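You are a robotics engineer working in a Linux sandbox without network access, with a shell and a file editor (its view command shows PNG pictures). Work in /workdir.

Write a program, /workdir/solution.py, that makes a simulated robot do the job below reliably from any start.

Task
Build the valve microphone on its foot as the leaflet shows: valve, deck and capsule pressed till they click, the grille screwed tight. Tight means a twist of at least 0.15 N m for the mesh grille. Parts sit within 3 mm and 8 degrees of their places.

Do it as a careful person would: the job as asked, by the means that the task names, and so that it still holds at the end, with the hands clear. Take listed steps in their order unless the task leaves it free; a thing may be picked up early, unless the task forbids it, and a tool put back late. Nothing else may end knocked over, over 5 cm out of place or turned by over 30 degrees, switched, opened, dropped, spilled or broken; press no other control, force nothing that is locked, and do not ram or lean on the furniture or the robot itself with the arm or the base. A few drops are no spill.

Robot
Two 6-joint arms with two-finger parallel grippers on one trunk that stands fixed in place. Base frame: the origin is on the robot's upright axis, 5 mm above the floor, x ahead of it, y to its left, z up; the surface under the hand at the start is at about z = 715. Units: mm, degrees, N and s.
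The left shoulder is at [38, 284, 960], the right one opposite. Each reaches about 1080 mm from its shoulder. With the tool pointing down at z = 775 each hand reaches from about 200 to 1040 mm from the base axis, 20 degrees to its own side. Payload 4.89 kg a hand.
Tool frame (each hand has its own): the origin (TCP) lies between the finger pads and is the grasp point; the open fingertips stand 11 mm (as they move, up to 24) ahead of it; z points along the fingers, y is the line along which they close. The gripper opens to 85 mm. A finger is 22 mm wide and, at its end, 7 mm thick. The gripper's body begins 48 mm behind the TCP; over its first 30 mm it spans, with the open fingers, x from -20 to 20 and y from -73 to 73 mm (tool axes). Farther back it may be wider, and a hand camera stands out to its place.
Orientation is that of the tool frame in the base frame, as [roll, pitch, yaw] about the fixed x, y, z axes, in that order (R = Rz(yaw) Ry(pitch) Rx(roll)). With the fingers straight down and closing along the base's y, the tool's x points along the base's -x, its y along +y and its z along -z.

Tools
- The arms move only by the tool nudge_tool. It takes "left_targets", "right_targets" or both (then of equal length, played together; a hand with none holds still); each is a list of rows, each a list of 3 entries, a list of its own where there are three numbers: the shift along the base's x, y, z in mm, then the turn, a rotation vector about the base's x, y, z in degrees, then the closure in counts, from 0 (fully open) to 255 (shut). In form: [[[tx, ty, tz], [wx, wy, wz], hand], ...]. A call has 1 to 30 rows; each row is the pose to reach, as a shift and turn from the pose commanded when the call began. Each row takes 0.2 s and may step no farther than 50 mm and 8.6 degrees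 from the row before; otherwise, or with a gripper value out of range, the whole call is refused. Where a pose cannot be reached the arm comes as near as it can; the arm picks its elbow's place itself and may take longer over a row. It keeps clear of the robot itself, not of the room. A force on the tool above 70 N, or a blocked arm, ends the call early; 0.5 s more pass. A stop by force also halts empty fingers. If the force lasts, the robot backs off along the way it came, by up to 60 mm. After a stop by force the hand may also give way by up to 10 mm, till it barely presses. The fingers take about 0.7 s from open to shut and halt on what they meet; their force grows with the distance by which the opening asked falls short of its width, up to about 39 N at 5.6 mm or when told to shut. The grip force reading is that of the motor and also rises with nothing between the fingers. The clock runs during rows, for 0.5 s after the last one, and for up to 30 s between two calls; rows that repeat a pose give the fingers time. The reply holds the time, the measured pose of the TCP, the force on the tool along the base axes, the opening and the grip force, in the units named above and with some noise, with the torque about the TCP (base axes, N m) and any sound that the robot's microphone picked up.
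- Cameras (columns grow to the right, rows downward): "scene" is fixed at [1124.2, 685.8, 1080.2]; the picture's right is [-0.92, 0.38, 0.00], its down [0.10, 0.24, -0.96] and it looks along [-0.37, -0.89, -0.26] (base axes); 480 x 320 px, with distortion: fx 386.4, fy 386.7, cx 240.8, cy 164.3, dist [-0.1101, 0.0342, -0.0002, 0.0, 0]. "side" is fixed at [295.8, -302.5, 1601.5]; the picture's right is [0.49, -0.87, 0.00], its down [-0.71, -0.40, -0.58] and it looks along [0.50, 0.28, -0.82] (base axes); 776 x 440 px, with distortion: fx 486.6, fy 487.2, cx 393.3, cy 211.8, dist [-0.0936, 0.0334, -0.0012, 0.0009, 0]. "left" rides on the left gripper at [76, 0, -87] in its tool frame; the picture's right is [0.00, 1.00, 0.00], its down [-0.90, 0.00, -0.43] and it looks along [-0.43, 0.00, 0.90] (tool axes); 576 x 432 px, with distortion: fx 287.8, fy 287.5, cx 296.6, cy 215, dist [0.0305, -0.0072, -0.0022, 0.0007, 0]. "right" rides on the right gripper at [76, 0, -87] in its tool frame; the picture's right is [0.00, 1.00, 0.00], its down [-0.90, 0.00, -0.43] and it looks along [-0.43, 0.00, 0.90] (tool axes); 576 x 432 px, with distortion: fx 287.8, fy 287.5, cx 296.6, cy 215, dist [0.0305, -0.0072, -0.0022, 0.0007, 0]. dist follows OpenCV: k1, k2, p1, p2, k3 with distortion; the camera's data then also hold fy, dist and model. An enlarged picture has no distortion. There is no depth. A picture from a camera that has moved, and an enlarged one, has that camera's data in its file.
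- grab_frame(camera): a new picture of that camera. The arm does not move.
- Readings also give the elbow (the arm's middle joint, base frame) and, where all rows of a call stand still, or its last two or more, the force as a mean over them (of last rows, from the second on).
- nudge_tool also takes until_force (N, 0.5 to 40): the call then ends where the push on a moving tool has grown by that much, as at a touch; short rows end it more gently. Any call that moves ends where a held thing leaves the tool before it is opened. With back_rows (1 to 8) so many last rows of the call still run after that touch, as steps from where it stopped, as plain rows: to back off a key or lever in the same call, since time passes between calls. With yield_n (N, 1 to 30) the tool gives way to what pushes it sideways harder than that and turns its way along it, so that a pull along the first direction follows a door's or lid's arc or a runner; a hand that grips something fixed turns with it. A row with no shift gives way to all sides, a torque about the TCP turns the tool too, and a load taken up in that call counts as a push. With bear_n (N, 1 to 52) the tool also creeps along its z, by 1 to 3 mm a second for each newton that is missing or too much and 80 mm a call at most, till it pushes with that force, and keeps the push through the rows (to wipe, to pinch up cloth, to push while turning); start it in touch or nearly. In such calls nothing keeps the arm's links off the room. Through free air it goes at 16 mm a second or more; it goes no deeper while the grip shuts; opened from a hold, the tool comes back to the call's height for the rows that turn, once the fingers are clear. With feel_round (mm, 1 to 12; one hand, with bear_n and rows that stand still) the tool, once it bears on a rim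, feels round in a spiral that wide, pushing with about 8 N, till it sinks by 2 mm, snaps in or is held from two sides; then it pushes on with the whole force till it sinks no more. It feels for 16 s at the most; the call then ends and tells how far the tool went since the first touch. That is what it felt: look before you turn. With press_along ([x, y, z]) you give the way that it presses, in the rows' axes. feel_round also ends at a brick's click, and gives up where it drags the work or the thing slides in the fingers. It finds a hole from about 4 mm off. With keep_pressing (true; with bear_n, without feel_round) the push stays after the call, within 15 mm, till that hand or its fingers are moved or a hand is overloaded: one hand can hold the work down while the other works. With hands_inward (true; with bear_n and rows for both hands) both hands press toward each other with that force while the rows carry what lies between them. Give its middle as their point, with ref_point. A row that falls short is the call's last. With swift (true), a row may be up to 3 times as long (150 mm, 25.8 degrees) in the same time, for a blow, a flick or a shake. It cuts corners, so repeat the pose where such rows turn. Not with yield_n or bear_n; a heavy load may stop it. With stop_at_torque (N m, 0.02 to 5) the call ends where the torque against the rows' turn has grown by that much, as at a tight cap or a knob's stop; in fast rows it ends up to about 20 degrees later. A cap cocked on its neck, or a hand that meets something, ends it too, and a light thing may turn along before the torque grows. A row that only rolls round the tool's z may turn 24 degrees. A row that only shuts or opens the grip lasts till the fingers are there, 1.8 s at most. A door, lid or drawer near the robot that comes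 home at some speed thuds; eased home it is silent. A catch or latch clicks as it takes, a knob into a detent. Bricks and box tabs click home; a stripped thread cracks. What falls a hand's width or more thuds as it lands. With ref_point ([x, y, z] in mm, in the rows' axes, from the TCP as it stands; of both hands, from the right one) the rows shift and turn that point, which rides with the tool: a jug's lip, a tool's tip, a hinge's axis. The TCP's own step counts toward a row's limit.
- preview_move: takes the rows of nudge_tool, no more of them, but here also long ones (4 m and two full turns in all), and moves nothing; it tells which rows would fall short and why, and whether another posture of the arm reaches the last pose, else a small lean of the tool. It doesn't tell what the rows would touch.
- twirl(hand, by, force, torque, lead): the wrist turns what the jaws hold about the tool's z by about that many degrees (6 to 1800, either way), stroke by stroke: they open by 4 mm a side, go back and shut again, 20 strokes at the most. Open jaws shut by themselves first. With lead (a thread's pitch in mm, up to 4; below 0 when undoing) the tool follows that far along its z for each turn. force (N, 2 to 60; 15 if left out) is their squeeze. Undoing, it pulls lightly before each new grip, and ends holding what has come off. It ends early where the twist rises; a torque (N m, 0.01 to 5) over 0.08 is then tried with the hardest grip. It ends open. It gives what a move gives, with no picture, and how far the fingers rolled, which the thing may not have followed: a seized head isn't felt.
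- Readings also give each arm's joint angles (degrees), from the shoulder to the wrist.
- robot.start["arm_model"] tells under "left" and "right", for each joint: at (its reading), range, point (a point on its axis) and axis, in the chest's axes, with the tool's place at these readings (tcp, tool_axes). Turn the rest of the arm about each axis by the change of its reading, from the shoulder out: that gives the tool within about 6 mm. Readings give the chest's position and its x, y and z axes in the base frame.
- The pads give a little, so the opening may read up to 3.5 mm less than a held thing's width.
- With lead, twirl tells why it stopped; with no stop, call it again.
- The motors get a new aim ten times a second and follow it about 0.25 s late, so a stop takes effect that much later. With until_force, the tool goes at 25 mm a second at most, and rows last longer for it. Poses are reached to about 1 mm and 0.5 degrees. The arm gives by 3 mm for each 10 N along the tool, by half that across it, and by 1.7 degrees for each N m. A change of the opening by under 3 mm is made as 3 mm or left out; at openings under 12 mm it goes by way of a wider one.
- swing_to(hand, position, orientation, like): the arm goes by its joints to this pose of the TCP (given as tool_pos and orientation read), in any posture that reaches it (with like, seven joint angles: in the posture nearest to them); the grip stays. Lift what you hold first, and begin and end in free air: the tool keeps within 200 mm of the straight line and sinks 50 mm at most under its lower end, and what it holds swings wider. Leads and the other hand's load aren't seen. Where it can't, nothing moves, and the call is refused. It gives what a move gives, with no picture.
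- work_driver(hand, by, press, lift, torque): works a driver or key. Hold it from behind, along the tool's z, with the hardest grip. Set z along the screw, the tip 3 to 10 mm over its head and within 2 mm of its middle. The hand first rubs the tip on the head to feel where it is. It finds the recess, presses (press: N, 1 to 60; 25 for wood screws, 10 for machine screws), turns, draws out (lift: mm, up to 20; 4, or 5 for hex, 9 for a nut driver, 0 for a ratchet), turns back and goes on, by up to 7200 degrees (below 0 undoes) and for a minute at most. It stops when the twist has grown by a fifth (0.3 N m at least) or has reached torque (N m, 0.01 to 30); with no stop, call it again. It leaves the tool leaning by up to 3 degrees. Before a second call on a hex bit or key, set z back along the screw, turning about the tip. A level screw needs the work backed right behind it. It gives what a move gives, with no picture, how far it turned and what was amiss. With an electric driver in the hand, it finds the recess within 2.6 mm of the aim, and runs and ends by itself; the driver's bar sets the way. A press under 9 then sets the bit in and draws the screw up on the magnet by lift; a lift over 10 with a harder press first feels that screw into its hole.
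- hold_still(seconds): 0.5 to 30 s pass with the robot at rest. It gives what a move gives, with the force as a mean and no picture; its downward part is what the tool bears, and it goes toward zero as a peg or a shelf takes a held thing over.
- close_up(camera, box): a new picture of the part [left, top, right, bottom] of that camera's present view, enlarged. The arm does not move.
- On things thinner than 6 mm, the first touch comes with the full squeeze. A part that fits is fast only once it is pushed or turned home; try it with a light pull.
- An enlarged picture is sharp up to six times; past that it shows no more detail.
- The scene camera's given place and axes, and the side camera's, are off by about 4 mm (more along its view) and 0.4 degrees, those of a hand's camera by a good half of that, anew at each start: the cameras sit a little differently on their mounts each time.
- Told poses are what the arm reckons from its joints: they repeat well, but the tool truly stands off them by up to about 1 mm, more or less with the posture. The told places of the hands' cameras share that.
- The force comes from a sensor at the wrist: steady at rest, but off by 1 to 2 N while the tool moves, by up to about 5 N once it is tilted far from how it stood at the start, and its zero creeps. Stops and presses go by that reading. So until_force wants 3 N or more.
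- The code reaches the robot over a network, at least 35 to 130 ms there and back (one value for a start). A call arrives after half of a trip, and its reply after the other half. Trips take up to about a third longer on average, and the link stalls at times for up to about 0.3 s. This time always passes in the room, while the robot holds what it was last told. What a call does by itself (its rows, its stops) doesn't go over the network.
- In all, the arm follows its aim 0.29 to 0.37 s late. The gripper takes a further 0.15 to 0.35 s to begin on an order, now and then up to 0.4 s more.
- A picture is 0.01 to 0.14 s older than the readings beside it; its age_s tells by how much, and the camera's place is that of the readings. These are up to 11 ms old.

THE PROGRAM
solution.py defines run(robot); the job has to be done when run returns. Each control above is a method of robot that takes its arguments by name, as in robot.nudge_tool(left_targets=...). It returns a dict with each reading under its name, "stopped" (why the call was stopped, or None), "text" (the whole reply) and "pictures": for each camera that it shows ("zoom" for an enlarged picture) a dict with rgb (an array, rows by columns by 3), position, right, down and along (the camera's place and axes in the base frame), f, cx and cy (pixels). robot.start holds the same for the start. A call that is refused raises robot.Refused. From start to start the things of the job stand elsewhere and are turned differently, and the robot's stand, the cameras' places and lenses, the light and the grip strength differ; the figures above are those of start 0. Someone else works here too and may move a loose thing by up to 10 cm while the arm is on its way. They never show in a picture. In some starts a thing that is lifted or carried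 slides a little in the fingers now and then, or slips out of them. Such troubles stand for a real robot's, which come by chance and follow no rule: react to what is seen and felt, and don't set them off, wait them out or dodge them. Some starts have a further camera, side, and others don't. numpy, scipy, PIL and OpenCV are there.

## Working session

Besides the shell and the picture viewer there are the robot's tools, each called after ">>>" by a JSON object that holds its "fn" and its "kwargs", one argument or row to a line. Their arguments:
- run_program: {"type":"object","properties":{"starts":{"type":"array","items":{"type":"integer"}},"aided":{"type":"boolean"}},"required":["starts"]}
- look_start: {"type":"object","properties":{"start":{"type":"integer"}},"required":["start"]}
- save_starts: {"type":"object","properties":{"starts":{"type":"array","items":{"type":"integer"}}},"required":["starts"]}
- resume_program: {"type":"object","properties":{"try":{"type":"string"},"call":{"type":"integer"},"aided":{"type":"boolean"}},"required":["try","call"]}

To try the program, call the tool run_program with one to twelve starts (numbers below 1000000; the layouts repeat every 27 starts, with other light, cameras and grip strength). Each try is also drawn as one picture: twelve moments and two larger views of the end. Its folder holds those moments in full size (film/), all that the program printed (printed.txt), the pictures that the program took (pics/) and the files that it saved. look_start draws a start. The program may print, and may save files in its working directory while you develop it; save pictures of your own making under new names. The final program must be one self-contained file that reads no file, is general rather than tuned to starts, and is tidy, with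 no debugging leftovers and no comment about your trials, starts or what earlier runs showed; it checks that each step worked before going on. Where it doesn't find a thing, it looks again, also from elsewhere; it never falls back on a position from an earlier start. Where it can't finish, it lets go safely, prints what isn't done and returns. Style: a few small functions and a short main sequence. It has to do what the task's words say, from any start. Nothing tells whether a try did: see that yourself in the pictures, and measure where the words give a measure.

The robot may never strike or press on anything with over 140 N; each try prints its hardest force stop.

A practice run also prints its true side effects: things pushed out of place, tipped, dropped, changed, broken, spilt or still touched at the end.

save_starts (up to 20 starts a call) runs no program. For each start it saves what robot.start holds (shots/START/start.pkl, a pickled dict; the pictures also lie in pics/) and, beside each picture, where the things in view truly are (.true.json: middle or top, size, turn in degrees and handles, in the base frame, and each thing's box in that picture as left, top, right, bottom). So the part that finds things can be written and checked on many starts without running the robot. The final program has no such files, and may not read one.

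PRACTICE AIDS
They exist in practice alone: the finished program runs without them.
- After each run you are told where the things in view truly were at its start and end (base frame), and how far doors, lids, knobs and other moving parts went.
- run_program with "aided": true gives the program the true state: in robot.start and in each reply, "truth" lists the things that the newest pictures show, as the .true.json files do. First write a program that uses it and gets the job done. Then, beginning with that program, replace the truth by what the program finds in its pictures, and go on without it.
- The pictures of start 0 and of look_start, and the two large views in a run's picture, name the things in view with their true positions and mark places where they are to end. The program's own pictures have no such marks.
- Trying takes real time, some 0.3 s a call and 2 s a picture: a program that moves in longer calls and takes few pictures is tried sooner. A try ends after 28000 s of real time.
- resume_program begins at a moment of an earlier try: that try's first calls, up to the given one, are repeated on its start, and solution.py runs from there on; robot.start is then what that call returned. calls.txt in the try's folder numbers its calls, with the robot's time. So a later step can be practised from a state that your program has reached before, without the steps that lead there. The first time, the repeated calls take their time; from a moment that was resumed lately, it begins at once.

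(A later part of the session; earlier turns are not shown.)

```bash
cd /workdir && cat src/p7_survey.py src/p6_find.py
```

```text
# ---------------------------------------------------------------- the survey

def scan(world, arm, spread=50):
    """Measure what the hand's camera sees, by two small moves toward the other arm and upward."""
    start, views = arm.pose, [arm.look()]
    across = start[:3, 1] * np.sign(start[:3, 1] @ (-0.5, -arm.side, 0))
    for move in (across, across / 2 - 0.9 * (start @ arm.eye)[:3, 1]):
        arm.go(shift(*move * spread) @ start)
        views.append(arm.look())
    world.scans.append(Scan(views, world.arms))
    arm.go(start)


def redraw(world):
    """Map what the scans show besides the known parts."""
    for seen, part in itertools.product(world.scans, world.parts.values()):
        seen.points = seen.points[part.distance(seen.points) > 30]
    points = cloud(world.scans)
    if world.board is None:
        world.table = table_height(points)
    world.clutter = Clutter(points, world.table, world.scans)


def map_bench(world):
    """Look round with the wrists alone; then let the arm with more room look at what towers over the bench."""
    for arm in world.arms:
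        home = arm.joints
        looks = [(*home[:3], home[1] + home[2] + raised, 90 + inward, -rolled)
                 for raised, inward, rolled in ((0, 0, 0), (22, 10, 20), (45, 42, 35))]
        for _ in visit(world, arm, chain(arm.side, np.array(looks))[0]):
            scan(world, arm)
        travel(world, arm, chain(arm.side, home)[0])
    redraw(world)
    towers = world.clutter.towers
    if len(towers):
        gaps = np.array([norm(towers - chain(arm.side, arm.joints)[1][2][1][:2], axis=1) for arm in world.arms])
        arm, tower = world.arms[gaps.min(1).argmax()], towers[gaps.min(0).argmin()]
        for _ in visit(world, arm, viewpoints(world, arm, np.r_[tower, 1200], (480, 560, 640), 2, (70, 85), (0,), 90)):
            scan(world, arm, 65)
        redraw(world)


def park(world, arm, point):
    """Draw the arm back to where it has room, and is out of the other arm's way to the point."""
    poses = np.array([frame((x, arm.side * y, z)) @ DOWN for x in (260, 320, 400, 480) for y in range(50, 501, 50)
                      for z in (1100, 1200) if norm((x, y) - arm_base(1)[:2]) > 255])
    joints, way = joints_for(arm.side, poses), np.linspace(arm_base(-arm.side), point, 30)[:, None, :2]
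    merit = (6 * np.minimum(world.clearance(arm, joints, ignore=SIDES), 80)
             + np.minimum(norm(poses[:, :2, 3] - way, axis=2).min(0), 500)
             - 0.2 * norm(poses[:, :3, 3] - arm.pose[:3, 3], axis=1) - np.nan_to_num(abs(joints - arm.joints)[:, 0]))
    if not any(norm(np.concatenate(difference(arm.pose, pose))) < 5 for pose in poses[merit > merit.max() - 40]):
        next(visit(world, arm, poses[np.argsort(-merit)[:12]]), None)


def views_of(world, arm, point, radius, distances, count, room=35):
    """Enlarged pictures of what lies round a point, from several sides."""
    return [arm.look(point, radius) for _ in visit(world, arm, viewpoints(world, arm, point, distances, count, room=room))]


def find_foot(world):
    """Find the foot, choose the arm that builds on it, and measure the foot and that arm's camera together."""
    views = [seen.view for seen in world.scans if seen.view.pose[2, 2] < -0.5]
    places = grid(480, 80) + (780, 0, world.table + 14)
    for foot in likely_feet(views, places[abs(places[:, 0] - 780) < 250]):
        for arm in world.arms:
            park(world, arm, foot.middle)
        arm = max(world.arms, key=lambda arm: len(viewpoints(world, arm, foot.middle, [290], 999)) + 6 * arm.side)
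        views = views_of(world, arm, foot.middle, 100, [290], 4)
        if len(views) > 2 and locate(foot, views, [5, 5, 5, 0.01, 0.01, 3, 0.01], width=85, slack=15, reaches=(2, 1)):
            foot = spun(foot, views)
            eye = arm.eye
            for _ in range(2):
                foot, support = calibrate_on_foot(arm, foot, views)
            if support > 0.6:
                world.parts['foot'], world.builder, world.size = foot, arm, foot.size
                return
            arm.eye = eye
    raise Trouble('the foot was not found')


def seek_foot(world, arm):
    """Find the foot again after it has been moved."""
    foot = world.foot
    views = views_of(world, arm, foot.middle, 190, [400], 3)
    moves = grid(130, 2.6)
    moves[:, 2] = world.level(foot.middle + moves) - foot.pose[2, 3]
    foot = spun(slide(foot, views, moves), views)
    views = views_of(world, arm, foot.middle, foot.reach + 10, (290, 340), 3)
    locate(foot, views, [5, 5, 2, 0.01, 0.01, 3, 0.01], width=arm.width, slack=8, reaches=(2, 1))
    foot = spun(foot, views)
    if locate(foot, views, [2, 2, 1, 0.01, 0.01, 3, 0.01], width=arm.width) < 0.45:
        raise Trouble('the foot was not found again')
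    world.parts['foot'] = foot


def find_parts(world, wanted, near=None):
    """Seek the wanted parts near a point, then over the board, then farther round."""
    foot, builder, views = world.foot, world.builder, []
    middle = world.board[0] if world.board else foot.pose
    rounds = [(builder, [(-140, 0, 0), (150, 0, 0)], 3, 200),
              (builder, [(-260, -150, 0), (-260, 150, 0), (280, 150, 0), (280, -150, 0)], 2, 400),
              (world.partner(builder), [(-200, 0, 0), (200, 0, 0)], 3, 400)]
    if near is not None:
        rounds.insert(0, (builder, apply(inv(middle), near[None]) * (1, 1, 0), 3, None))
    for arm, spots, count, margin in rounds:
        park(world, world.partner(arm), foot.middle)
        for spot in apply(middle, np.array(spots)):
            views += [arm.look_closely() for _ in visit(world, arm, viewpoints(world, arm, spot, [400], count))]
        if world.board is None:
            world.board, world.table = find_board(foot, views), foot.pose[2, 3] - BOARD_THICKNESS
        if margin:
            names, places = world.to_do + ['holder'], foot.pose[:3, 3] + grid(600, 100)
            places = places[world.beyond_board(places) < margin]
        else:
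            names, places = wanted, near + grid(100, 100)
        known = {name: world.parts.pop(name) for name in names if name in world.parts}
        recognise(world, names, views, places)
        missing = [name for name in wanted if name not in world.parts]
        world.parts.update({name: part for name, part in known.items() if name not in world.parts})
        if not missing:
            break
    redraw(world)
    return not missing


def survey(world):
    for arm in world.arms:
        calibrate_by_pads(arm)
    map_bench(world)
    find_foot(world)
    find_parts(world, SEATS)
    pose, half = world.board
    known = [*apply(pose, grid(1, 2) * (*half, 0)), *(part.middle for part in world.parts.values())]
    world.ground = cv2.convexHull(np.float32(known)[:, :2].copy())


# ---------------------------------------------------------------- finding things

UPRIGHT = [turn()]
LEANING = [turn(z=angle) @ turn(y=tilt) for tilt in (15, 30, 162) for angle in range(0, 360, 45)]
TOPPLED = [turn(y=180)] + [turn(z=angle) @ turn(y=90) for angle in range(0, 360, 24)]

# Hue, how far it may be off, and the least and the most saturation.
COLOURS = {'can': (18, 18, 0.4, 1), 'card': (120, 45, 0.2, 1), 'capsule': (220, 25, 0.4, 1), 'deck': (42, 17, 0.25, 1),
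           'ring': (0, 16, 0.45, 1), 'foam': (22, 18, 0.55, 1), 'tube': (35, 25, 0.1, 0.6), 'grille': (25, 35, 0, 0.7),
           'valve': (0, 180, 0, 0.4), 'holder': (0, 180, 0, 0.4)}


def grid(half, spacing):
    """Level shifts in a square."""
    steps = np.arange(-half, half + 1e-6, spacing)
    return np.stack(np.meshgrid(steps, steps, [0]), -1).reshape(-1, 3)


def placed(part, pose):
    part = copy.copy(part)
    part.pose = pose
    return part


def slide(part, views, moves=np.zeros((1, 3)), hiders=()):
    """The part after the move with which it matches the views best.

    Its score tells how well its edges match on average, its evidence how many of them match.
    """
    total, count = np.zeros(len(moves)), 0
    for view in views:
        if view.shows(view.pixels(apply(inv(view.pose), part.middle[None])))[0]:
            edges = visible_edges(part, view, hiders, most=170 if len(moves) > 20 else 999)
            if len(edges) > 10:
                total, count = total + view.match(part.pose, edges, moves), count + len(edges)
    part = placed(part, shift(*moves[total.argmax()]) @ part.pose)
    part.score, part.evidence = total.max() / (count + 80), total.max() - 0.25 * count
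    return part


def best(parts, count):
    return sorted(parts, key=lambda part: -part.score)[:count]


def spun(part, views, hiders=(), stride=6):
    """A part with two rods or holes, turned about its axis to match the views."""
    return max((slide(placed(part, part.pose @ turn(z=angle)), views, grid(1.5, 1.5), hiders)
                for angle in range(0, 180, stride)), key=lambda fit: fit.evidence)


def likely_feet(views, places):
    """Fits of the foot, of any size, near these places, the likeliest first."""
    moves, feet = np.vstack([grid(40, 3.2) + UP * z for z in (-5, 3)]), []
    for foot in best([slide(placed(foot, frame(place)), views, moves)
                      for foot in [Part('foot', size) for size in (0.94, 1, 1.06)] for place in places], 8):
        foot = spun(foot, views)
        locate(foot, views, [5, 5, 8, 0.1, 0.1, 8, 4], width=85, reaches=(4, 3, 2, 1.4, 1, 0.7))
        pose = foot.pose @ shift(z=-foot.swell * foot.height / 200)
        feet.append(slide(Part('foot', foot.size * (1 + foot.swell / 100), pose), views))
    return best(feet, 8)


def find_board(foot, views):
    """The pose of the middle of the board under the foot, and half its length and width."""
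    distances = np.arange(70, 330)
    rim = np.array([((x, y, 0), (0, 1, 0)) for x in (-6, 0) for y in range(-80, 81, 5)], float)
    lines = np.array([sum(view.match(pose @ shift(150), rim, np.outer(distances - 150, pose[:3, 0])) for view in views)
                      for pose in (foot.pose @ turn(z=angle) for angle in range(360))]).reshape(4, 90, -1)
    angle = lines.max(2).sum(0).argmax()
    ahead, back = distances[lines[:, angle].argmax(1)].reshape(2, 2)
    half = (ahead + back) / 2
    return foot.pose @ turn(z=angle) @ shift(*(ahead - back) / 2) @ turn(z=90 * half.argmax()), np.sort(half)[::-1]


def hue_share(part, views):
    """How much of the part's surface shows the colour that it should have."""
    hue, tolerance, least, most = COLOURS[part.name]
    samples = []
    for view in views:
        pixels = view.pixels(apply(inv(view.pose) @ part.pose, part.rim * (0.9, 0.9, 0.96) + UP * 0.02 * part.height))
        u, v = pixels[view.shows(pixels)].astype(int).T
        samples += list(view.rgb[v, u])
    h, s, _ = cv2.cvtColor(np.float32([samples + [(0, 0, 0)]]) / 255, cv2.COLOR_RGB2HSV)[0].T
    return np.mean((abs((h - hue + 180) % 360 - 180) <= tolerance) & (s >= least) & (s <= most))


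def guesses(world, part, views, places, postures, moves):
    """For each place and posture, the best match of the part as it would rest nearby."""
    foot, others = world.foot, world.others(part)
    for place in places:
        spots = place + moves
        spots[:, 2] = world.level(spots) + 14 * (norm((spots - foot.middle)[:, :2], axis=1) < foot.radius)
        for other in others:
            spots = spots[norm((spots - other.middle)[:, :2], axis=1) > (25 if other is foot else other.radius + 5)]
        for posture in postures if len(spots) else ():
            pose = frame(axes=world.board[0][:3, :3]) @ posture @ shift(z=-part.height / 2)
            pose = shift(*place[:2], world.table - apply(pose, part.rim)[:, 2].min()) @ pose
            yield slide(placed(part, pose), views, spots - (*place[:2], world.table), others if len(places) < 5 else ())


def likeliest(world, part, views, places, postures):
    """Seek the part in these postures round the places, then in all postures where it seems to be."""
    rough = best(guesses(world, part, views, places, postures, grid(49, 2.8)), 3)
    near = [guess.middle for guess in rough if guess.score > 0.8 * rough[0].score] or places[:1]
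    postures = UPRIGHT + LEANING + TOPPLED + [turn(z=12) @ posture for posture in TOPPLED[1:]]
    fits = best(guesses(world, part, views, near, postures, grid(16, 2)), 8)
    if part.name == world.to_do[0]:
        fits.append(slide(placed(part, seats(world, part)[0]), views, np.outer(np.arange(0, 100, 1.5), UP), [world.foot]))
    for fit in fits:
        locate(fit, views, [4, 4, 3, 8, 8, 0.01, 0.3], fit.pose[:3, :3], world.others(part), reaches=(2, 1.3, 0.8, 0.5))
    fits = [slide(fit, views, hiders=world.others(part)) for fit in fits]
    for fit in fits:
        fit.score += 0.3 * min(hue_share(fit, views), 0.4)
    return max(fits, key=lambda fit: (fit.score > best(fits, 1)[0].score - 0.04, fit.evidence))


def recognise(world, names, views, places):
    """Seek these parts round the places, and enter those that are found."""
    for postures, enough in ((UPRIGHT, 0.55), (UPRIGHT + LEANING[8:16:2] + TOPPLED, 0.45)):
        def seek(name):
            return likeliest(world, Part(name, world.size), views, places, postures)
        fits = [seek(name) for name in names if name not in world.parts]
        while fits and best(fits, 1)[0].score > enough:
            fit, *fits = best(fits, len(fits))
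            if any(norm((fit.middle - other.middle)[:2]) < other.radius for other in world.others(fit)[1:]):
                fits.append(seek(fit.name))
            else:
                world.parts[fit.name] = fit
```

```bash
cd /workdir && cat src/p1_base.py src/p2_shapes.py
```

```text
import collections
import contextlib
import copy
import functools
import itertools
import re

import cv2
import numpy as np
from numpy.linalg import inv, norm
from scipy import ndimage
from scipy.spatial import cKDTree
from scipy.spatial.transform import Rotation


class Trouble(Exception):
    """A step did not work."""


class NoWay(Trouble):
    """A move could not be planned."""


class Lost(Trouble):
    """A part is not where it was thought to be."""


# ---------------------------------------------------------------- poses (4 x 4, mm, degrees)

def frame(position=(0, 0, 0), axes=np.eye(3)):
    pose = np.eye(4)
    pose[:3, :3], pose[:3, 3] = axes, position
    return pose


def shift(x=0, y=0, z=0):
    return frame((x, y, z))


def turn(x=0, y=0, z=0):
    return frame(axes=Rotation.from_rotvec((x, y, z), degrees=True).as_matrix())


def step(six):
    return shift(*six[:3]) @ turn(*six[3:6])


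def apply(pose, points):
    return points @ np.swapaxes(pose[..., :3, :3], -1, -2) + pose[..., None, :3, 3]


def unit(v):
    return v / (norm(v, axis=-1, keepdims=True) + 1e-12)


def bearing(v):
    return np.degrees(np.arctan2(v[1], v[0]))


def difference(start, goal):
    """The shift and the rotation vector, in base axes, that lead from start to goal."""
    rotation = Rotation.from_matrix(goal[:3, :3] @ start[:3, :3].T)
    return goal[:3, 3] - start[:3, 3], rotation.as_rotvec(degrees=True)


def between(start, goal, mm=45, degrees=8):
    """Poses on the straight way to goal, without start."""
    move, rotation = difference(start, goal)
    n = int(np.ceil(max(norm(move) / mm, norm(rotation) / degrees, 1)))
    return [frame(start[:3, 3] + move * k, turn(*rotation * k)[:3, :3] @ start[:3, :3])
            for k in np.arange(1, n + 1) / n]


DOWN = turn(y=180)
UP = np.array([0, 0, 1.0])


# ---------------------------------------------------------------- the arms

SIDES = {'left': 1, 'right': -1}
UPPER_ARM, FOREARM, WRIST_STEP, WRIST_SIDE, HAND_LENGTH = 425, 392, 100, 134, 242
JOINT_RANGE = np.array([[-160, -85, 15, -55, 25, -166], [160, 105, 156, 260, 155, 166]])


def arm_base(side):
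    return np.array([60, 420 * side, 960.0])


def arm_plane(heading):
    zero = np.zeros_like(heading)
    return (np.stack([np.cos(heading), np.sin(heading), zero], -1),
            np.stack([-np.sin(heading), np.cos(heading), zero], -1))


def dot(a, b):
    return (a * b).sum(-1)


def joints_for(side, poses, leeway=0):
    """Joint angles that reach the tool poses, NaN where none do."""
    x, y, z, at = (poses[..., :3, k] for k in range(4))
    wrist = at - HAND_LENGTH * z - arm_base(side)
    with np.errstate(invalid='ignore'):
        heading = (np.arctan2(wrist[..., 1], wrist[..., 0])
                   + side * np.arcsin(WRIST_SIDE / norm(wrist[..., :2], axis=-1)))
        ahead, across = arm_plane(heading)
        link = unit(np.cross(z, across))
        out, up = dot(wrist - WRIST_STEP * link, ahead), (wrist - WRIST_STEP * link)[..., 2]
        elbow = np.arccos((out ** 2 + up ** 2 - UPPER_ARM ** 2 - FOREARM ** 2) / (2 * UPPER_ARM * FOREARM))
        lift = np.arctan2(out, up) - np.arctan2(FOREARM * np.sin(elbow), UPPER_ARM + FOREARM * np.cos(elbow))
        q = np.degrees(np.stack([
            -side * heading, lift, elbow, lift + elbow + np.arctan2(link[..., 2], dot(link, ahead)),
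            np.arccos(side * dot(z, across)), np.arctan2(-side * dot(y, link), -dot(x, link))], -1))
        within = ((q >= JOINT_RANGE[0] - leeway) & (q <= JOINT_RANGE[1] + leeway)).all(-1, keepdims=True)
    return np.where(within, q, np.nan)


def chain(side, joints):
    """The tool poses at these joint angles, and the two ends of each of the arm's links."""
    q = np.radians(np.moveaxis(joints, -1, 0))[..., None]
    ahead, across = arm_plane(-side * q[0, ..., 0])
    inward = -side * across
    base = arm_base(side) + 0 * ahead
    elbow = base + UPPER_ARM * (np.sin(q[1]) * ahead + np.cos(q[1]) * UP)
    end = elbow + FOREARM * (np.sin(q[1] + q[2]) * ahead + np.cos(q[1] + q[2]) * UP)
    link = np.cos(q[3] - q[1] - q[2]) * ahead + np.sin(q[3] - q[1] - q[2]) * UP
    wrist = end + WRIST_STEP * link + WRIST_SIDE * inward
    z = side * np.cos(q[4]) * across + np.sin(q[4]) * np.cross(across, link)
    x = -np.cos(q[5]) * link + side * np.sin(q[5]) * np.cross(z, link)
    poses = np.zeros(z.shape[:-1] + (4, 4))
    poses[..., :3, :] = np.stack([x, np.cross(z, x), z, wrist + HAND_LENGTH * z], -1)
    poses[..., 3, 3] = 1
    return poses, [(base + 138 * inward, elbow + 138 * inward), (elbow + 147 * inward, elbow + 27 * inward),
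                   (elbow + 7 * inward, end + 7 * inward), (end - 13 * inward, end + WRIST_SIDE * inward),
                   (wrist - 120 * link, wrist), (wrist - 20 * z, wrist + 110 * z)]


def fingertip(width):
    """How far the fingertips stand ahead of the TCP at this opening."""
    return np.sqrt(57.15 ** 2 - (width / 2 - 4.9) ** 2) - 32.04


def camera_pose(picture):
    axes = np.array([picture[k] for k in ('right', 'down', 'along')], float).T
    return frame(picture['position'], Rotation.from_matrix(axes).as_matrix())


def lens_matrix(picture):
    return np.array([[picture['f'], 0, picture['cx']], [0, picture['f'], picture['cy']], [0, 0, 1]])


def unhindered(reply):
    if reply['stopped']:
        raise Trouble(reply['stopped'])


class Arm:
    """An arm with its camera; part is what it holds, and held the pose of that in the tool frame."""

    def __init__(self, robot, name):
        self.robot, self.name, self.side = robot, name, SIDES[name]
        self.closure, self.opening, self.clicks_owed = 0, 85, 0
        self.part = self.held = None
        self.read(robot.start)
        self.lens = robot.start['pictures'][name]
        self.eye = self.told_eye = inv(self.pose) @ camera_pose(self.lens)

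    def call(self, tool, **arguments):
        try:
            return getattr(self.robot, tool)(**arguments)
        except self.robot.Refused as refusal:
            raise Trouble('%s was refused: %s' % (tool, refusal)) from None

    def read(self, reply):
        axes = Rotation.from_euler('xyz', reply[self.name + '_orientation'], degrees=True).as_matrix()
        self.stand(frame(reply[self.name + '_tool_pos'], axes))
        self.width = reply[self.name + '_width']
        self.force = np.array(reply[self.name + '_contact_force'])
        self.torque = np.array(reply[self.name + '_wrist_torque'])
        heard = ''.join(re.findall('heard:.*', reply['text']))
        self.clicks_owed += heard.count('pop') - heard.count('snap') - heard.count('click')
        if self.part and ('left the tool' in (reply['stopped'] or '') or self.width < 4):
            name, self.part = self.part.name, None
            raise Lost('the %s slipped out of the fingers' % name)
        return reply

    def stand(self, pose):
        self.pose = pose
        if self.part:
            self.part.pose = pose @ self.held

    @property
    def joints(self):
        return joints_for(self.side, self.pose, leeway=30)

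    def follow(self, poses, degrees=8.5, **options):
        """Go through the poses, up to the first stop; gives the last reply."""
        while True:
            poses = between(self.pose, poses[0], 49, degrees) + list(poses[1:])
            rows = [[*(v.tolist() for v in difference(self.pose, pose)), self.closure] for pose in poses[:30]]
            reply, poses = self.read(self.call('nudge_tool', **{self.name + '_targets': rows}, **options)), poses[30:]
            if reply['stopped'] or not poses:
                return reply

    def move(self, goal, mm=45, **options):
        return self.follow(between(self.pose, goal, mm), **options)

    def go(self, goal, mm=45, **options):
        """A straight move on which nothing should be met."""
        unhindered(self.move(goal, mm, **options))

    def ease(self, goal, **options):
        """Come down on the goal in rows that are short enough to leave no lag, yet not skipped."""
        poses = between(self.pose, shift(z=5) @ goal, 12) if self.pose[2, 3] > goal[2, 3] + 7 else []
        unhindered(self.follow(poses + [shift(z=2.4) @ goal, goal], **options))

    def bear(self, poses, force, **options):
        """Go through the poses while pushing down with this force."""
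        return self.follow(poses, bear_n=force, press_along=[0, 0, -1], **options)

    def open_to(self, width):
        self.closure = int(np.clip(round((85 - width) * 3), 0, 255))
        if self.follow([self.pose])['stopped']:
            self.follow([self.pose])

    def photograph(self, box):
        picture = self.call('close_up', camera=self.name, box=[int(v) for v in box])['pictures']['zoom']
        self.stand(camera_pose(picture) @ inv(self.told_eye))
        return View(picture['rgb'], lens_matrix(picture), self.pose, self.eye)

    def look(self, point=None, radius=None):
        """An undistorted picture of the whole view, or of so much round a point."""
        size = np.array(self.lens['rgb'].shape[1::-1])
        middle, half = size / 2, size / 2
        if point is not None:
            seen = lens_matrix(self.lens) @ apply(inv(self.pose @ self.eye), np.array([point]))[0]
            half = half * np.clip(2 * radius * self.lens['f'] / seen[2] / size[1], 1 / 6, 1)
            middle = np.clip(seen[:2] / seen[2], half, size - half)
        return self.photograph([*(middle - half), *(middle + half)])

    def look_closely(self):
        """The view above the fingers at three times the size, put together from enlarged pictures."""
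        whole, size = self.look(), np.array(self.lens['rgb'].shape[1::-1])
        enlarge, shape = np.diag([3.0, 3, 1]), (3 * whole.size[0], 2 * whole.size[1])
        rgb = cv2.warpAffine(whole.rgb, enlarge[:2], shape, borderMode=cv2.BORDER_REPLICATE)
        for corner in itertools.product((0, 0.32, 0.64), (0, 0.32)):
            tile = self.photograph([*(size * corner), *(size * np.add(corner, 0.36))])
            warp = (enlarge @ whole.matrix @ inv(tile.matrix))[:2]
            inside = cv2.warpAffine(np.ones(tile.size[::-1], 'u1'), warp, shape, flags=cv2.INTER_NEAREST) > 0
            patch = cv2.warpAffine(tile.rgb, warp, shape, borderMode=cv2.BORDER_REPLICATE)[inside]
            rgb[inside] = np.minimum(patch * (rgb[inside].mean(0) / patch.mean(0)), 255)
        return View(rgb, enlarge @ whole.matrix, self.pose, self.eye)


# ---------------------------------------------------------------- the parts' shapes

# Each part is a few turned bodies at nominal size, upright as it is built in: (x of the body's axis,
# whether it is opaque, profile). A profile lists (radius, height, 1 for a sharp edge).
RODS = (15.2, -15.2)
BODIES = {
    'foot': [(0, True, [(0, 0, 0), (57.9, 0, 1), (57.9, 10.85, 1), (14, 17, 0), (11.5, 17, 0), (11.5, 38, 0),
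                        (24, 38, 1), (24, 44.06, 1), (20.18, 44.06, 1), (20.18, 49.33, 1), (12.59, 49.33, 1),
                        (12.59, 56.96, 1), (11.17, 56.96, 1), (11.17, 49.33, 1), (0, 49.33, 0)]),
             *[(x, True, [(0, 49, 0), (2.11, 49, 0), (2.11, 133.02, 1), (1.29, 134.1, 1), (0, 134.1, 0)])
               for x in RODS]],
    'can': [(0, True, [(0, 0, 0), (9.6, 0, 1), (10.54, 1.1, 1), (10.54, 21.5, 1), (9.6, 22.6, 1), (6.91, 22.6, 1),
                       (0, 22.6, 0)])],
    'card': [(0, True, [(0, 0, 0), (19.67, 0, 1), (19.67, 2.82, 1), (11.8, 2.82, 1), (11.8, 13.89, 1),
                        (9.11, 13.89, 1), (9.11, 2.82, 1), (0, 2.82, 0)]),
             *[(x, False, [(2.65, 2.82, 1)]) for x in RODS]],
    'valve': [(0, True, [(0, 0, 0), (8, 0, 0), (8.93, 1.1, 1), (8.93, 12.1, 1), (5.44, 12.1, 0), (5.44, 35, 0),
                         (7.78, 35, 0), (7.78, 37.45, 1), (0, 37.45, 0)]),
              (0, False, [(0, 13, 0), (8.9, 13, 0), (8.9, 37, 0), (7, 42, 0), (0, 44.8, 0)])],
    'deck': [(0, True, [(0, 0, 0), (19.75, 0, 1), (19.75, 9.73, 1), (19.75, 17.65, 1), (5.18, 17.65, 1),
                        (5.18, 9.73, 1), (0, 9.73, 0)]),
             *[(x, False, [(2.5, 0, 1)]) for x in RODS]],
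    'capsule': [(0, True, [(0, 0, 0), (3.9, 0, 1), (4.95, 1.1, 1), (4.95, 7.4, 1), (14.95, 7.4, 1),
                           (14.95, 18.15, 1), (13.97, 19.3, 1), (11.34, 19.3, 1), (0, 19.3, 0)])],
    'ring': [(0, True, [(20.6, 0, 1), (24.2, 0, 1), (24.2, 9.8, 1), (20.6, 9.8, 1), (20.6, 0, 0)])],
    'tube': [(0, True, [(20.6, 0, 1), (24, 0, 1), (24, 83.5, 1), (20.6, 83.5, 1), (20.6, 0, 0)])],
    'grille': [(0, True, [(20, 0, 1), (24.28, 0, 1), (24.28, 10.2, 1), (24.28, 39.7, 1), (21.95, 45.4, 1),
                          (12, 49.6, 0), (0, 50, 0), (0, 42, 0), (20, 42, 0), (20, 0, 0)])],
    'foam': [(0, True, [(24.8, 0, 1), (29.47, 0, 1), (29.47, 35.8, 1), (27, 43.8, 0), (18.9, 49.8, 0), (0, 52, 0),
                        (0, 36, 0), (24.8, 36, 0), (24.8, 0, 0)])],
    'holder': [(0, True, [(6, 0, 0), (12, 0, 1), (12, 9.5, 1), (6, 9.5, 1), (6, 0, 0)])],
}

# The leaflet's steps: how high above the foot's sole each part sits, and how high it begins to be guided.
SEATS = {'can': (49.6, 57), 'card': (72.2, 134.1), 'valve': (75.5, 85.8), 'deck': (128.9, 134.1),
         'capsule': (140.3, 146.8), 'ring': (44.4, 146.8), 'tube': (54.3, 146.8), 'grille': (139, 147),
         'foam': (153, 189)}
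CLICKING = ('valve', 'deck', 'capsule')
KEYED = ('card', 'deck')
REVERSIBLE = ('ring', 'tube')


class Lathe:
    """One turned body."""

    def __init__(self, x, opaque, profile, size, raised=0):
        self.x, self.opaque, self.profile = x * size, opaque, np.add(profile, (0, raised, 0)) * (size, size, 1)
        corners = (self.profile[:, :2] + (0, 100)) * 4
        section = cv2.fillPoly(np.zeros((1400, 680), np.uint8), [np.round(corners * 8).astype(np.int32)], 1, shift=3)
        self.field = (cv2.distanceTransform(1 - section, cv2.DIST_L2, 5)
                      - cv2.distanceTransform(section, cv2.DIST_L2, 5) + section) / 4
        self.circles = self.sweep([(r, z, a, 0, 0, 1) for r, z, sharp in self.profile if sharp
                                   for a in np.linspace(0, 2 * np.pi, int(np.clip(4 * r, 20, 80)), False)])

    def distance(self, points):
        """From the surface, below zero inside; about 100 for all that is far away."""
        row = np.clip(points[..., 2] * 4 + 400.5, 0, 1399).astype(int)
        column = np.minimum(np.hypot(points[..., 0] - self.x, points[..., 1]) * 4 + 0.5, 679).astype(int)
        return self.field[row, column]

    def sweep(self, rows):
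        """Points and directions from rows of radius, height, angle and the rates at which these change."""
        r, z, a, dr, dz, around = np.reshape(rows, (-1, 6)).T
        cos, sin = np.cos(a), np.sin(a)
        return np.stack([np.transpose([self.x + r * cos, r * sin, z]),
                         unit(np.transpose([dr * cos - around * sin, dr * sin + around * cos, dz]))], 1)

    def outline(self, eye):
        """Points and directions along the sharp edges, and along the contour as seen from eye."""
        rows = []
        distance, facing = np.hypot(eye[0] - self.x, eye[1]), np.arctan2(eye[1], eye[0] - self.x)
        for (r, z, _), (dr, dz, _) in zip(self.profile.tolist(), np.diff(self.profile, axis=0).tolist()):
            if dz > 1.5 and abs(r + dr / dz * (eye[2] - z)) < distance:
                aside, n = np.arccos((r + dr / dz * (eye[2] - z)) / distance), min(int(dz / 1.5) + 1, 30)
                rows += [(r + (k + 0.5) / n * dr, z + (k + 0.5) / n * dz, facing + a, dr, dz, 0)
                         for a in (aside, -aside) for k in range(n)]
        return np.vstack([self.circles, self.sweep(rows)])


class Part:
    """A thing of the job: its shape, and its pose (under its middle, z along its axis) once that is known."""

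    def __init__(self, name, size, pose=None, built=()):
        self.name, self.size, self.pose, self.swell = name, size, pose, 0
        self.built, self.spin_known = built, False
        self.bodies = [Lathe(*body, size) for body in BODIES[name]]
        self.bodies += [Lathe(*body, size, SEATS[other][0]) for other in built for body in BODIES[other]]
        corners = np.vstack([body.profile[:, :2] for body in self.bodies])
        self.radius, self.height = corners.max(0)
        self.reach = np.hypot(self.radius, self.height / 2)
        self.rim = np.array([(r * np.cos(a), r * np.sin(a), z) for r, z in self.bodies[0].profile[:, :2] if r
                             for a in np.arange(16) * np.pi / 8])

    @property
    def middle(self):
        return self.pose[:3, 3] + self.pose[:3, 2] * self.height / 2

    def distance(self, points):
        local = apply(inv(self.pose), points)
        return np.min([body.distance(local) for body in self.bodies], 0)

    def hides(self, points, eye):
        """Which points the part hides from eye; both are given in its own frame."""
        way = unit(eye - points)
        nearest = dot(UP * self.height / 2 - points, way)
        depth = np.linspace(np.maximum(nearest - self.reach, 0.7), np.maximum(nearest + self.reach, 0.7),
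                            int(self.reach) + 10)
        ray = points + depth[..., None] * way
        return np.any([(body.distance(ray) < -0.2).any(0) for body in self.bodies if body.opaque], 0)

    def edges(self, eye, most):
        """At most so many points on the edges that show from eye, all in the part's own frame."""
        edges = np.vstack([body.outline(eye) for body in self.bodies])
        edges = edges[::len(edges) // most + 1]
        return edges[~self.hides(edges[:, 0], eye)]


def pad_edges(side):
    """Edges of a fully open finger's pad that its camera sees, in the tool frame."""
    lines = np.array([[(-10.69, 42.5, 6), (-10.69, 42.5, -22)], [(-6, 42.5, 11), (6, 42.5, 11)],
                      [(9.7, 44, 9.72), (9.7, 49, 9.72)], [(10.69, 49.42, 6), (10.69, 49.42, -24)],
                      [(10.69, 44.38, 6), (10.69, 44.38, -24)], [(10.69, 44.5, -25.89), (10.69, 49, -25.89)]])
    return np.array([(a + k * (b - a), unit(b - a)) for a, b in lines * (1, side, 1) for k in np.linspace(0, 1, 14)])


@functools.lru_cache(maxsize=None)
def hand_balls(width):
    """The hand at this opening as balls (x, y, z, radius) in the tool frame."""
    half, tip = width / 2, fingertip(width)
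    knuckle = 54 + width / 8
    bars = [(7.5, (half + 3.5, tip - 3.5), (half + 3.5, tip - 34), 3.5),
            (5.5, (half + 6, tip - 11), (half + 6, tip - 36), 5.7),
            (8, (half + 10, tip - 42), (half + 10, tip - 42), 7.5),
            (14, (half + 7, tip - 46), (13, -72), 6.5),
            (5, (half + 16, tip - 45), (knuckle, -52), 10.5),
            (5, (knuckle, -52), (knuckle - 5, -78), 11),
            (5, (knuckle - 5, -78), (30, -80), 11),
            (14, (3, -55), (14, -55), 7)]
    balls = [(x, side * y, z, r) for wide, a, b, r in bars for side in (1, -1)
             for x in np.linspace(-wide, wide, int(2 * wide / r / 1.3) + 2)
             for y, z in np.linspace(a, b, int(norm(np.subtract(a, b)) / r / 1.1) + 1)]
    body = [(0, 0, -80, 26), (0, 0, -103, 40), (0, 0, -130, 44), (45, 0, -118, 12), (60, 0, -110, 12)]
    camera = [(x, y, z, 14) for x, z in ((73, -100), (86, -94)) for y in (-4, 4)]
    return np.array(balls + body + camera)
```

```bash
cd /workdir && cat src/p3_fit.py src/p8_grasp.py
```

```text
# ---------------------------------------------------------------- fitting shapes to pictures

class View:
    """An undistorted picture of a hand's camera."""

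    def __init__(self, rgb, matrix, tool, eye):
        self.rgb, self.matrix, self.tool, self.eye = rgb, matrix, tool, eye
        self.f, self.centre, self.size = matrix[0, 0], matrix[:2, 2], np.array(rgb.shape[1::-1])

    @property
    def pose(self):
        return self.tool @ self.eye

    def tone(self):
        return cv2.GaussianBlur(np.sqrt(self.rgb.astype('f4') + 8), (0, 0), 1.0)

    def pixels(self, seen):
        return self.centre + self.f * seen[..., :2] / seen[..., 2:]

    def shows(self, pixels, margin=3):
        return ((pixels > margin) & (pixels < self.size - 1 - margin)).all(-1)

    def trace(self, relative, edges):
        """Pixels and normals of the edges of a model with this pose relative to the camera."""
        pixels = self.pixels(apply(relative, edges[:, 0]))
        along = unit(self.pixels(apply(relative, edges[:, 0] + 0.1 * edges[:, 1])) - pixels)
        return pixels, along[:, ::-1] * (1, -1)

    def grain(self, blur):
        """How strong the edges are and which way they run, as a vector of twice their angle."""
        dx, dy = cv2.Sobel(self.tone, -1, 1, 0) / 8, cv2.Sobel(self.tone, -1, 0, 1) / 8
        xx, yy, xy = dot(dx, dx), dot(dy, dy), dot(dx, dy)
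        return cv2.GaussianBlur(np.dstack([xx - yy, 2 * xy]) / (xx + yy + 0.15 ** 2)[..., None], (0, 0), blur)

    def sketch(self):
        """The grain, blurred so that an edge counts from a millimetre or two away."""
        return self.grain(max(1.3, self.f / 400))

    def match(self, pose, edges, moves):
        """How well edges with this pose lie on those of the picture, after each of the moves."""
        relative = inv(self.pose) @ pose
        nu, nv = self.trace(relative, edges)[1].T
        seen = apply(relative, edges[:, 0]).astype('f4') + (moves @ self.pose[:3, :3]).astype('f4')[:, None]
        pixels = np.float32(self.f) / np.maximum(seen[..., 2:], 1) * seen[..., :2] + self.centre.astype('f4')
        grain = cv2.remap(self.sketch, pixels, None, cv2.INTER_NEAREST)
        return grain.reshape(len(moves), -1) @ np.c_[nu * nu - nv * nv, 2 * nu * nv].astype('f4').ravel()

    def best_shift(self, pixels, normals, reach):
        """The shift of at most reach pixels that lays a traced outline best on the picture's edges."""
        reach, shown = int(reach), self.shows(pixels)
        (u, v), (nu, nv) = np.round(pixels[shown]).astype(int).T, normals[shown].T
        stencil = np.zeros((*self.rgb.shape[:2], 2), 'f4')
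        np.add.at(stencil, (v, u), np.c_[nu * nu - nv * nv, 2 * nu * nv])
        grain = cv2.copyMakeBorder(self.grain(2), reach, reach, reach, reach, cv2.BORDER_CONSTANT)
        return np.array(cv2.minMaxLoc(cv2.matchTemplate(grain, stencil, cv2.TM_CCORR))[3]) - reach

    def snap(self, pixels, normals, reach):
        """For each point, the distance along its normal to the likeliest edge, and that edge's strength."""
        t = np.arange(-int(2.5 * reach) - 3, int(2.5 * reach) + 4.0)
        lines = pixels[:, None] + normals[:, None] * t[:, None]
        tone = sum(cv2.remap(self.tone, (lines + k * normals[:, None, ::-1] * (1, -1)).astype('f4'), None,
                             cv2.INTER_LINEAR, borderMode=cv2.BORDER_REPLICATE) for k in (-1.5, 0, 1.5))
        slope = norm(tone[:, 2:] - tone[:, :-2], axis=2) / 6
        before, peak, after, t = slope[:, :-2], slope[:, 1:-1], slope[:, 2:], t[2:-2]
        strength = (peak >= before) * (peak > after) * peak ** 2 / (peak ** 2 + 0.25 ** 2)
        best = np.arange(len(pixels)), (strength * np.exp(-0.5 * (t / reach) ** 2)).argmax(1)
        exact = 0.5 * (before - after)[best] / np.minimum((before - 2 * peak + after)[best], -1e-6)
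        return t[best[1]] + np.clip(exact, -1, 1), strength[best] * self.shows(pixels)


def solve(errors, x, weights, spread, tolerance):
    """A few robust Gauss-Newton steps that make errors(x) small; spread is what x may plausibly be."""
    for _ in range(3):
        error = errors(x)
        slopes = np.array([(errors(x + d) - error) / 1e-3 for d in np.eye(len(x)) * 1e-3])
        weighted = slopes * weights / (1 + (error / tolerance) ** 2)
        x = x - np.linalg.solve(weighted @ slopes.T + np.diag(spread ** -2.0), weighted @ error + x / spread ** 2)
    return x


def align(sights, place, spread, slack=0, reaches=(0.8, 0.5, 0.3, 0.2)):
    """Find the parameters x that lay the models' edges on those of the pictures.

    sights lists (view, edges) and place(x) each model's pose relative to that camera. The models may
    be up to slack mm off at first. Gives x, and for each sight the share of its edges that are found.
    """
    spread = np.array(spread, float)
    x = np.zeros(len(spread))
    for reach in ([slack] if slack else []) + list(reaches):
        marks, weights, found = [], [], []
        for (view, edges), relative in zip(sights, place(x)):
            pixels, normals = view.trace(relative, edges)
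            per_mm = view.f / np.median(apply(relative, edges[:, 0])[:, 2])
            if reach is slack:
                offset, strength = normals @ view.best_shift(pixels, normals, slack * per_mm), view.shows(pixels)
            else:
                offset, strength = view.snap(pixels, normals, max(reach * per_mm, 1.3))
            marks.append((pixels + normals * offset[:, None], normals))
            weights.append(strength * min(1, 100 / len(edges)) * (0.1 if reach is slack else 3))
            found.append((strength * (abs(offset) < max(0.25 * per_mm, 1.2))).sum() / max(view.shows(pixels).sum(), 1))

        def errors(x):
            return np.concatenate([dot(view.pixels(apply(relative, edges[:, 0])) - mark, normals) for
                                   (view, edges), relative, (mark, normals) in zip(sights, place(x), marks)])
        x = solve(errors, x, np.concatenate(weights), spread, 50 if reach is slack else 0.6 + 2 * reach)
    return x, np.array(found)


def grown(percent):
    return np.diag([1 + percent / 100] * 3 + [1])


def behind(eye, points, centres, radii):
    """Which points the balls hide from eye."""
    along = unit(points - eye) @ (centres - eye).T
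    nearest = np.clip(along, 0, norm(points - eye, axis=1)[:, None])
    return (dot(centres - eye, centres - eye) - 2 * nearest * along + nearest ** 2 < radii ** 2).any(1)


def visible_edges(part, view, hiders=(), width=None, most=999):
    """The part's edges that neither the hiders nor the view's own fingers, at this opening, hide."""
    eye = view.pose[:3, 3]
    edges = part.edges(apply(inv(part.pose), eye[None])[0], most)
    points = apply(part.pose, edges[:, 0])
    shown = view.shows(view.pixels(apply(inv(view.pose), points)), -20)
    for other in hiders:
        if other.name != part.name and behind(eye, part.middle[None], other.middle[None], other.reach + part.reach):
            shown &= ~other.hides(apply(inv(other.pose), points), apply(inv(other.pose), eye[None])[0])
    if width is not None:
        balls = hand_balls(round(width))[:-9]
        shown &= ~behind(eye, points, apply(view.tool, balls[:, :3]), balls[:, 3])
    return edges[shown]


def locate(part, views, spread, axes=np.eye(3), hiders=(), width=None, **search):
    """Correct the part's pose from the views; spread tells how far it may shift along and turn about the axes.

    Gives the share of its edges that the pictures bear out.
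    """
    pivot, start = frame(part.middle, axes), part.pose
    sights = [(view, visible_edges(part, view, hiders, width)) for view in views]
    sights = [sight for sight in sights if len(sight[1]) > 10]
    if not sights:
        return 0
    cameras, rest = np.array([inv(view.pose) @ pivot for view, _ in sights]), inv(pivot) @ start
    x, found = align(sights, lambda x: cameras @ (step(x) @ grown(part.swell + x[6]) @ rest), spread, **search)
    part.pose, part.swell = pivot @ step(x) @ rest, part.swell + x[6]
    return found.mean()


def calibrate_by_pads(arm):
    """Find how the hand's camera truly sits, from the open fingers' pads."""
    arm.open_to(85)
    arm.pad_sights = [(arm.look(apply(arm.pose, np.array([[0, 46 * side, -8]]))[0], 27), pad_edges(side))
                      for side in (1, -1)]
    x, found = align(arm.pad_sights, lambda x: [inv(arm.told_eye @ step(x))] * 2, [2, 2, 2, 0.25, 0.25, 0.25], 7)
    arm.eye = arm.told_eye @ step(x)
    return found.mean()


def calibrate_on_foot(arm, foot, views):
    """Fit the camera's mount, the foot's pose and the parts' size to views from several sides."""
    sights = [(view, visible_edges(foot, view, width=85)) for view in views] + arm.pad_sights
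    tools = np.array([inv(view.tool) @ foot.pose for view in views])

    def place(x):
        eye = inv(arm.eye @ step(x[:6]))
        return [*(eye @ tools @ step(x[6:12]) @ grown(x[12])), eye, eye]
    x, found = align(sights, place, [1, 1, 1, 0.3, 0.3, 0.3, 3, 3, 3, 0.1, 0.1, 3, 2], reaches=(1.5, 1, 0.6, 0.4, 0.3, 0.3))
    arm.eye = arm.eye @ step(x[:6])
    for view in views:
        view.eye = arm.eye
    return Part('foot', foot.size * (1 + x[12] / 100), foot.pose @ step(x[6:12])), found.mean()


# ---------------------------------------------------------------- choosing grasps

# For each part: the radius that the pads hold, how near they may come to the end that lies away
# from the hand, whether that end is the part's top, and how little such a hold is liked.
HOLDS = {'can': [(10.54, 9.5, False, 0), (10.54, 14.8, False, 1), (10.54, 6, True, 1)],
         'card': [(11.8, 4.2, False, 0), (11.8, 8.5, False, 15), (19.67, 7, True, 1)],
         'valve': [(8.93, 18, False, 0), (8.93, 18, True, 1)],
         'deck': [(19.75, 2.5, False, 0), (19.75, 8, False, 10), (19.75, 13, False, 25), (19.75, 2.5, True, 1)],
         'capsule': [(14.95, 8.6, False, 0), (14.95, 13, False, 15), (14.95, 2, True, 1)],
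         'ring': [(24.2, 1.4, False, 0), (24.2, 1.4, True, 0), (24.2, 5, False, 20), (24.2, 5, True, 20)],
         'tube': [(24, 50, False, 0), (24, 50, True, 0)],
         'grille': [(24.28, 14, False, 0), (24.28, 22, True, 1)],
         'foam': [(29.47, 18, False, 0), (29.47, 24, True, 1)]}

# How the pads may lie on a part: the tool's tilt against the part's axis, where that axis crosses the
# pads (off their middle, and in from their end), and how little such a grip is liked.
TILTS = [(0, 0, 3.5, 0)] + [(sign * tilt, sign * aside, depth, cost) for tilt, aside, depth, cost in (
    (8, 2, 3.5, 1.5), (15, 3.75, 3.5, 3), (22, 5.5, 3.5, 4.5), (30, 7.5, 3.5, 6), (36, 7.5, 3.5, 7.5), (42, 7.5, 3.5, 9),
    (45, 0, 3.5, 13), (52, 7.5, 3.5, 15), (60, 0, 3.5, 20), (75, 0, 4, 25), (90, 0, 7, 30), (90, 0, 3, 35))
    for sign in (1, -1)]
BEARINGS = np.array([turn(z=angle) for angle in np.arange(0, 360, 7.5)])
HALF_TURN = len(BEARINGS) // 2
NEVER, OPENING, STANDOFF = 1000, 11, 50

Grip = collections.namedtuple('Grip', 'pose width cost')


def pads_at(low, width, tilt, aside, depth):
    """The tool's pose in a part's frame, with the pads' lowest point at height low."""
    height = low + 3.5 + (7.5 - abs(aside)) * abs(np.sin(np.radians(tilt)))
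    return shift(z=height) @ DOWN @ turn(y=-tilt) @ shift(-aside, 0, depth - fingertip(width))


def end_for_end(part):
    return shift(z=part.height) @ turn(y=180)


def grips(part):
    """The ways to hold the part, each at bearing zero, the best first."""
    options = [Grip((end_for_end(part) if top else turn()) @ pads_at(low * part.size, 2 * radius * part.size, *tilt),
                    2 * radius * part.size, cost + extra)
               for radius, low, top, extra in HOLDS[part.name] for *tilt, cost in TILTS]
    return sorted(options, key=lambda grip: grip.cost)


def awkwardness(world, arm, poses, width, rise, ignore=(), back=STANDOFF):
    """How tight it is to grip or let go at these tool poses, and to carry straight up from there; NEVER if too tight."""
    backs = [poses @ shift(z=-z) for z in np.linspace(0, back, 4)]
    rises = [shift(z=z) @ poses for z in np.linspace(0, rise, int(rise / 25) + 2)]
    joints = joints_for(arm.side, np.array(backs + rises))
    room = np.where(np.isnan(joints).any((0, 2)), 0, 20.0)
    for k, q in enumerate(joints):
        alive, opened = room > 1.5, k < len(backs) and width > 0
        if alive.any():
            room[alive] = np.minimum(room[alive], world.clearance(arm, q[alive], width + OPENING * opened, ignore))
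    spare = np.nan_to_num(np.minimum(joints - JOINT_RANGE[0], JOINT_RANGE[1] - joints).min((0, 2)))
    lean = 1 + poses[:, 2, 2]
    failed = sum(norm((poses - pose) * (60, 60, 60, 1), axis=(1, 2)) < 40 for pose in world.mishaps)
    return np.where(room > 1.5, 40 / np.maximum(room, 1.5) + 30 / (3 + spare) + 30 * lean ** 2 + 20 * failed, NEVER)


def spins(pose):
    """The pose, turned about the vertical to all bearings."""
    return shift(*pose[:3, 3]) @ BEARINGS @ frame(axes=pose[:3, :3])


def on_foot(world, pose):
    return norm((pose - world.foot.pose)[:2, 3]) < world.foot.radius


def headroom(world, part, pose):
    """How far the part has to rise from this pose to be free."""
    lowest = apply(pose, part.rim)[:, 2].min()
    return max(45, on_foot(world, pose) * (world.foot.pose[2, 3] + world.foot.height + 20 - lowest))


def plan_grasp(world, arm, part, goals):
    """The best grip with which the arm can take the part to one of these poses, however turned; else None."""
    chosen, outlooks = Grip(None, 0, NEVER), [outlook(world, part, spins(goal)) for goal in goals]
    for grip in grips(part):
        if grip.cost + 4 + np.min(outlooks) > chosen.cost:
            break
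        taking = grip.cost + awkwardness(world, arm, part.pose @ BEARINGS @ grip.pose, grip.width,
                                         headroom(world, part, part.pose), [part.name])
        for goal, later in zip(goals, outlooks):
            if taking.min() + later.min() + 2 > chosen.cost or (on_foot(world, goal) and abs(grip.pose[2, 2]) < 0.6):
                continue
            giving = later + awkwardness(world, arm, spins(goal) @ grip.pose, grip.width, headroom(world, part, goal),
                                         [part.name])
            keyed = part.spin_known and on_foot(world, goal)
            costs = taking + (np.minimum(giving, np.roll(giving, HALF_TURN)) if keyed else giving.min())
            if costs.min() < chosen.cost:
                chosen = Grip(BEARINGS[costs.argmin()] @ grip.pose, grip.width, costs.min())
    return chosen if chosen.cost < NEVER else None


def outlook(world, part, poses):
    """How awkward it would be to take the part up again from these poses, by its top, and to set it upright."""
    if abs(poses[0, 2, 2]) > 0.3:
        return np.zeros(len(poses))
    radius, low, *_ = np.multiply(HOLDS[part.name][0], part.size)
    poses = np.array([shift(*pose[:3, 3]) @ turn(z=bearing(pose[:3, 2])) @ turn(y=90) for pose in poses])
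    ends = [turn(), end_for_end(part)][:1 + (part.name in REVERSIBLE)]
    return np.min([awkwardness(world, world.builder, poses @ end @ turn(z=spin) @ pads_at(low, 2 * radius, tilt, 0, 3.5),
                               2 * radius, 45, [part.name, *SIDES])
                   for end in ends for spin in (0, 180) for tilt in (45, -45)], 0).clip(0, 100)


def seats(world, part):
    """The poses in which the part belongs on the foot, but for a turn about its axis."""
    seat = world.foot.pose @ shift(z=SEATS[part.name][0] * part.size)
    return [seat, seat @ end_for_end(part)] if part.name in REVERSIBLE else [seat]


def free_spots(world, arm, part):
    """A few places on the bench where this arm can put the part down and the building arm has room."""
    spots = world.foot.pose[:3, 3] + grid(400, 20)
    spots = spots[[cv2.pointPolygonTest(world.ground, spot[:2].tolist(), False) > 0 for spot in spots]]
    spots[:, 2] = world.level(spots)
    spots = spots[(world.level(spots[:, None] + grid(1, 2) * (part.reach + 6)) == spots[:, 2:]).all(1)]
    room = np.min([norm((spots - other.middle)[:, :2], axis=1) - other.reach for other in world.others(part)], 0)
    merit = np.minimum(room - part.radius, 90)
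    above = np.array([shift(*spot + UP * 60) @ BEARINGS[::12] @ DOWN for spot in spots])
    for worker in {arm, world.builder}:
        joints = joints_for(worker.side, above)
        merit += np.clip(world.clearance(worker, joints, ignore=[*SIDES, *BODIES]).max(1), -20, 30)
        merit -= 0.1 * np.maximum(norm(spots - arm_base(worker.side), axis=1) - 750, 0)
    chosen = []
    for spot in spots[np.argsort(-merit)]:
        if all(norm(spot - other) > 70 for other in chosen):
            chosen.append(spot)
    return chosen[:3]


def rests(part):
    """The tilts at which the part may be put down: upright, or on its side; from there a card falls upright."""
    side = 65 if part.name == 'card' else 90
    return (0,), (side, -side)


def stands(world, arm, part, tilts):
    """Poses at free spots in which the part rests with its axis tilted by so much."""
    poses = [turn(y=tilt) @ shift(z=-part.height / 2) for tilt in tilts]
    return [shift(*spot - UP * apply(pose, part.rim)[:, 2].min()) @ pose
            for spot in free_spots(world, arm, part) for pose in poses]
```

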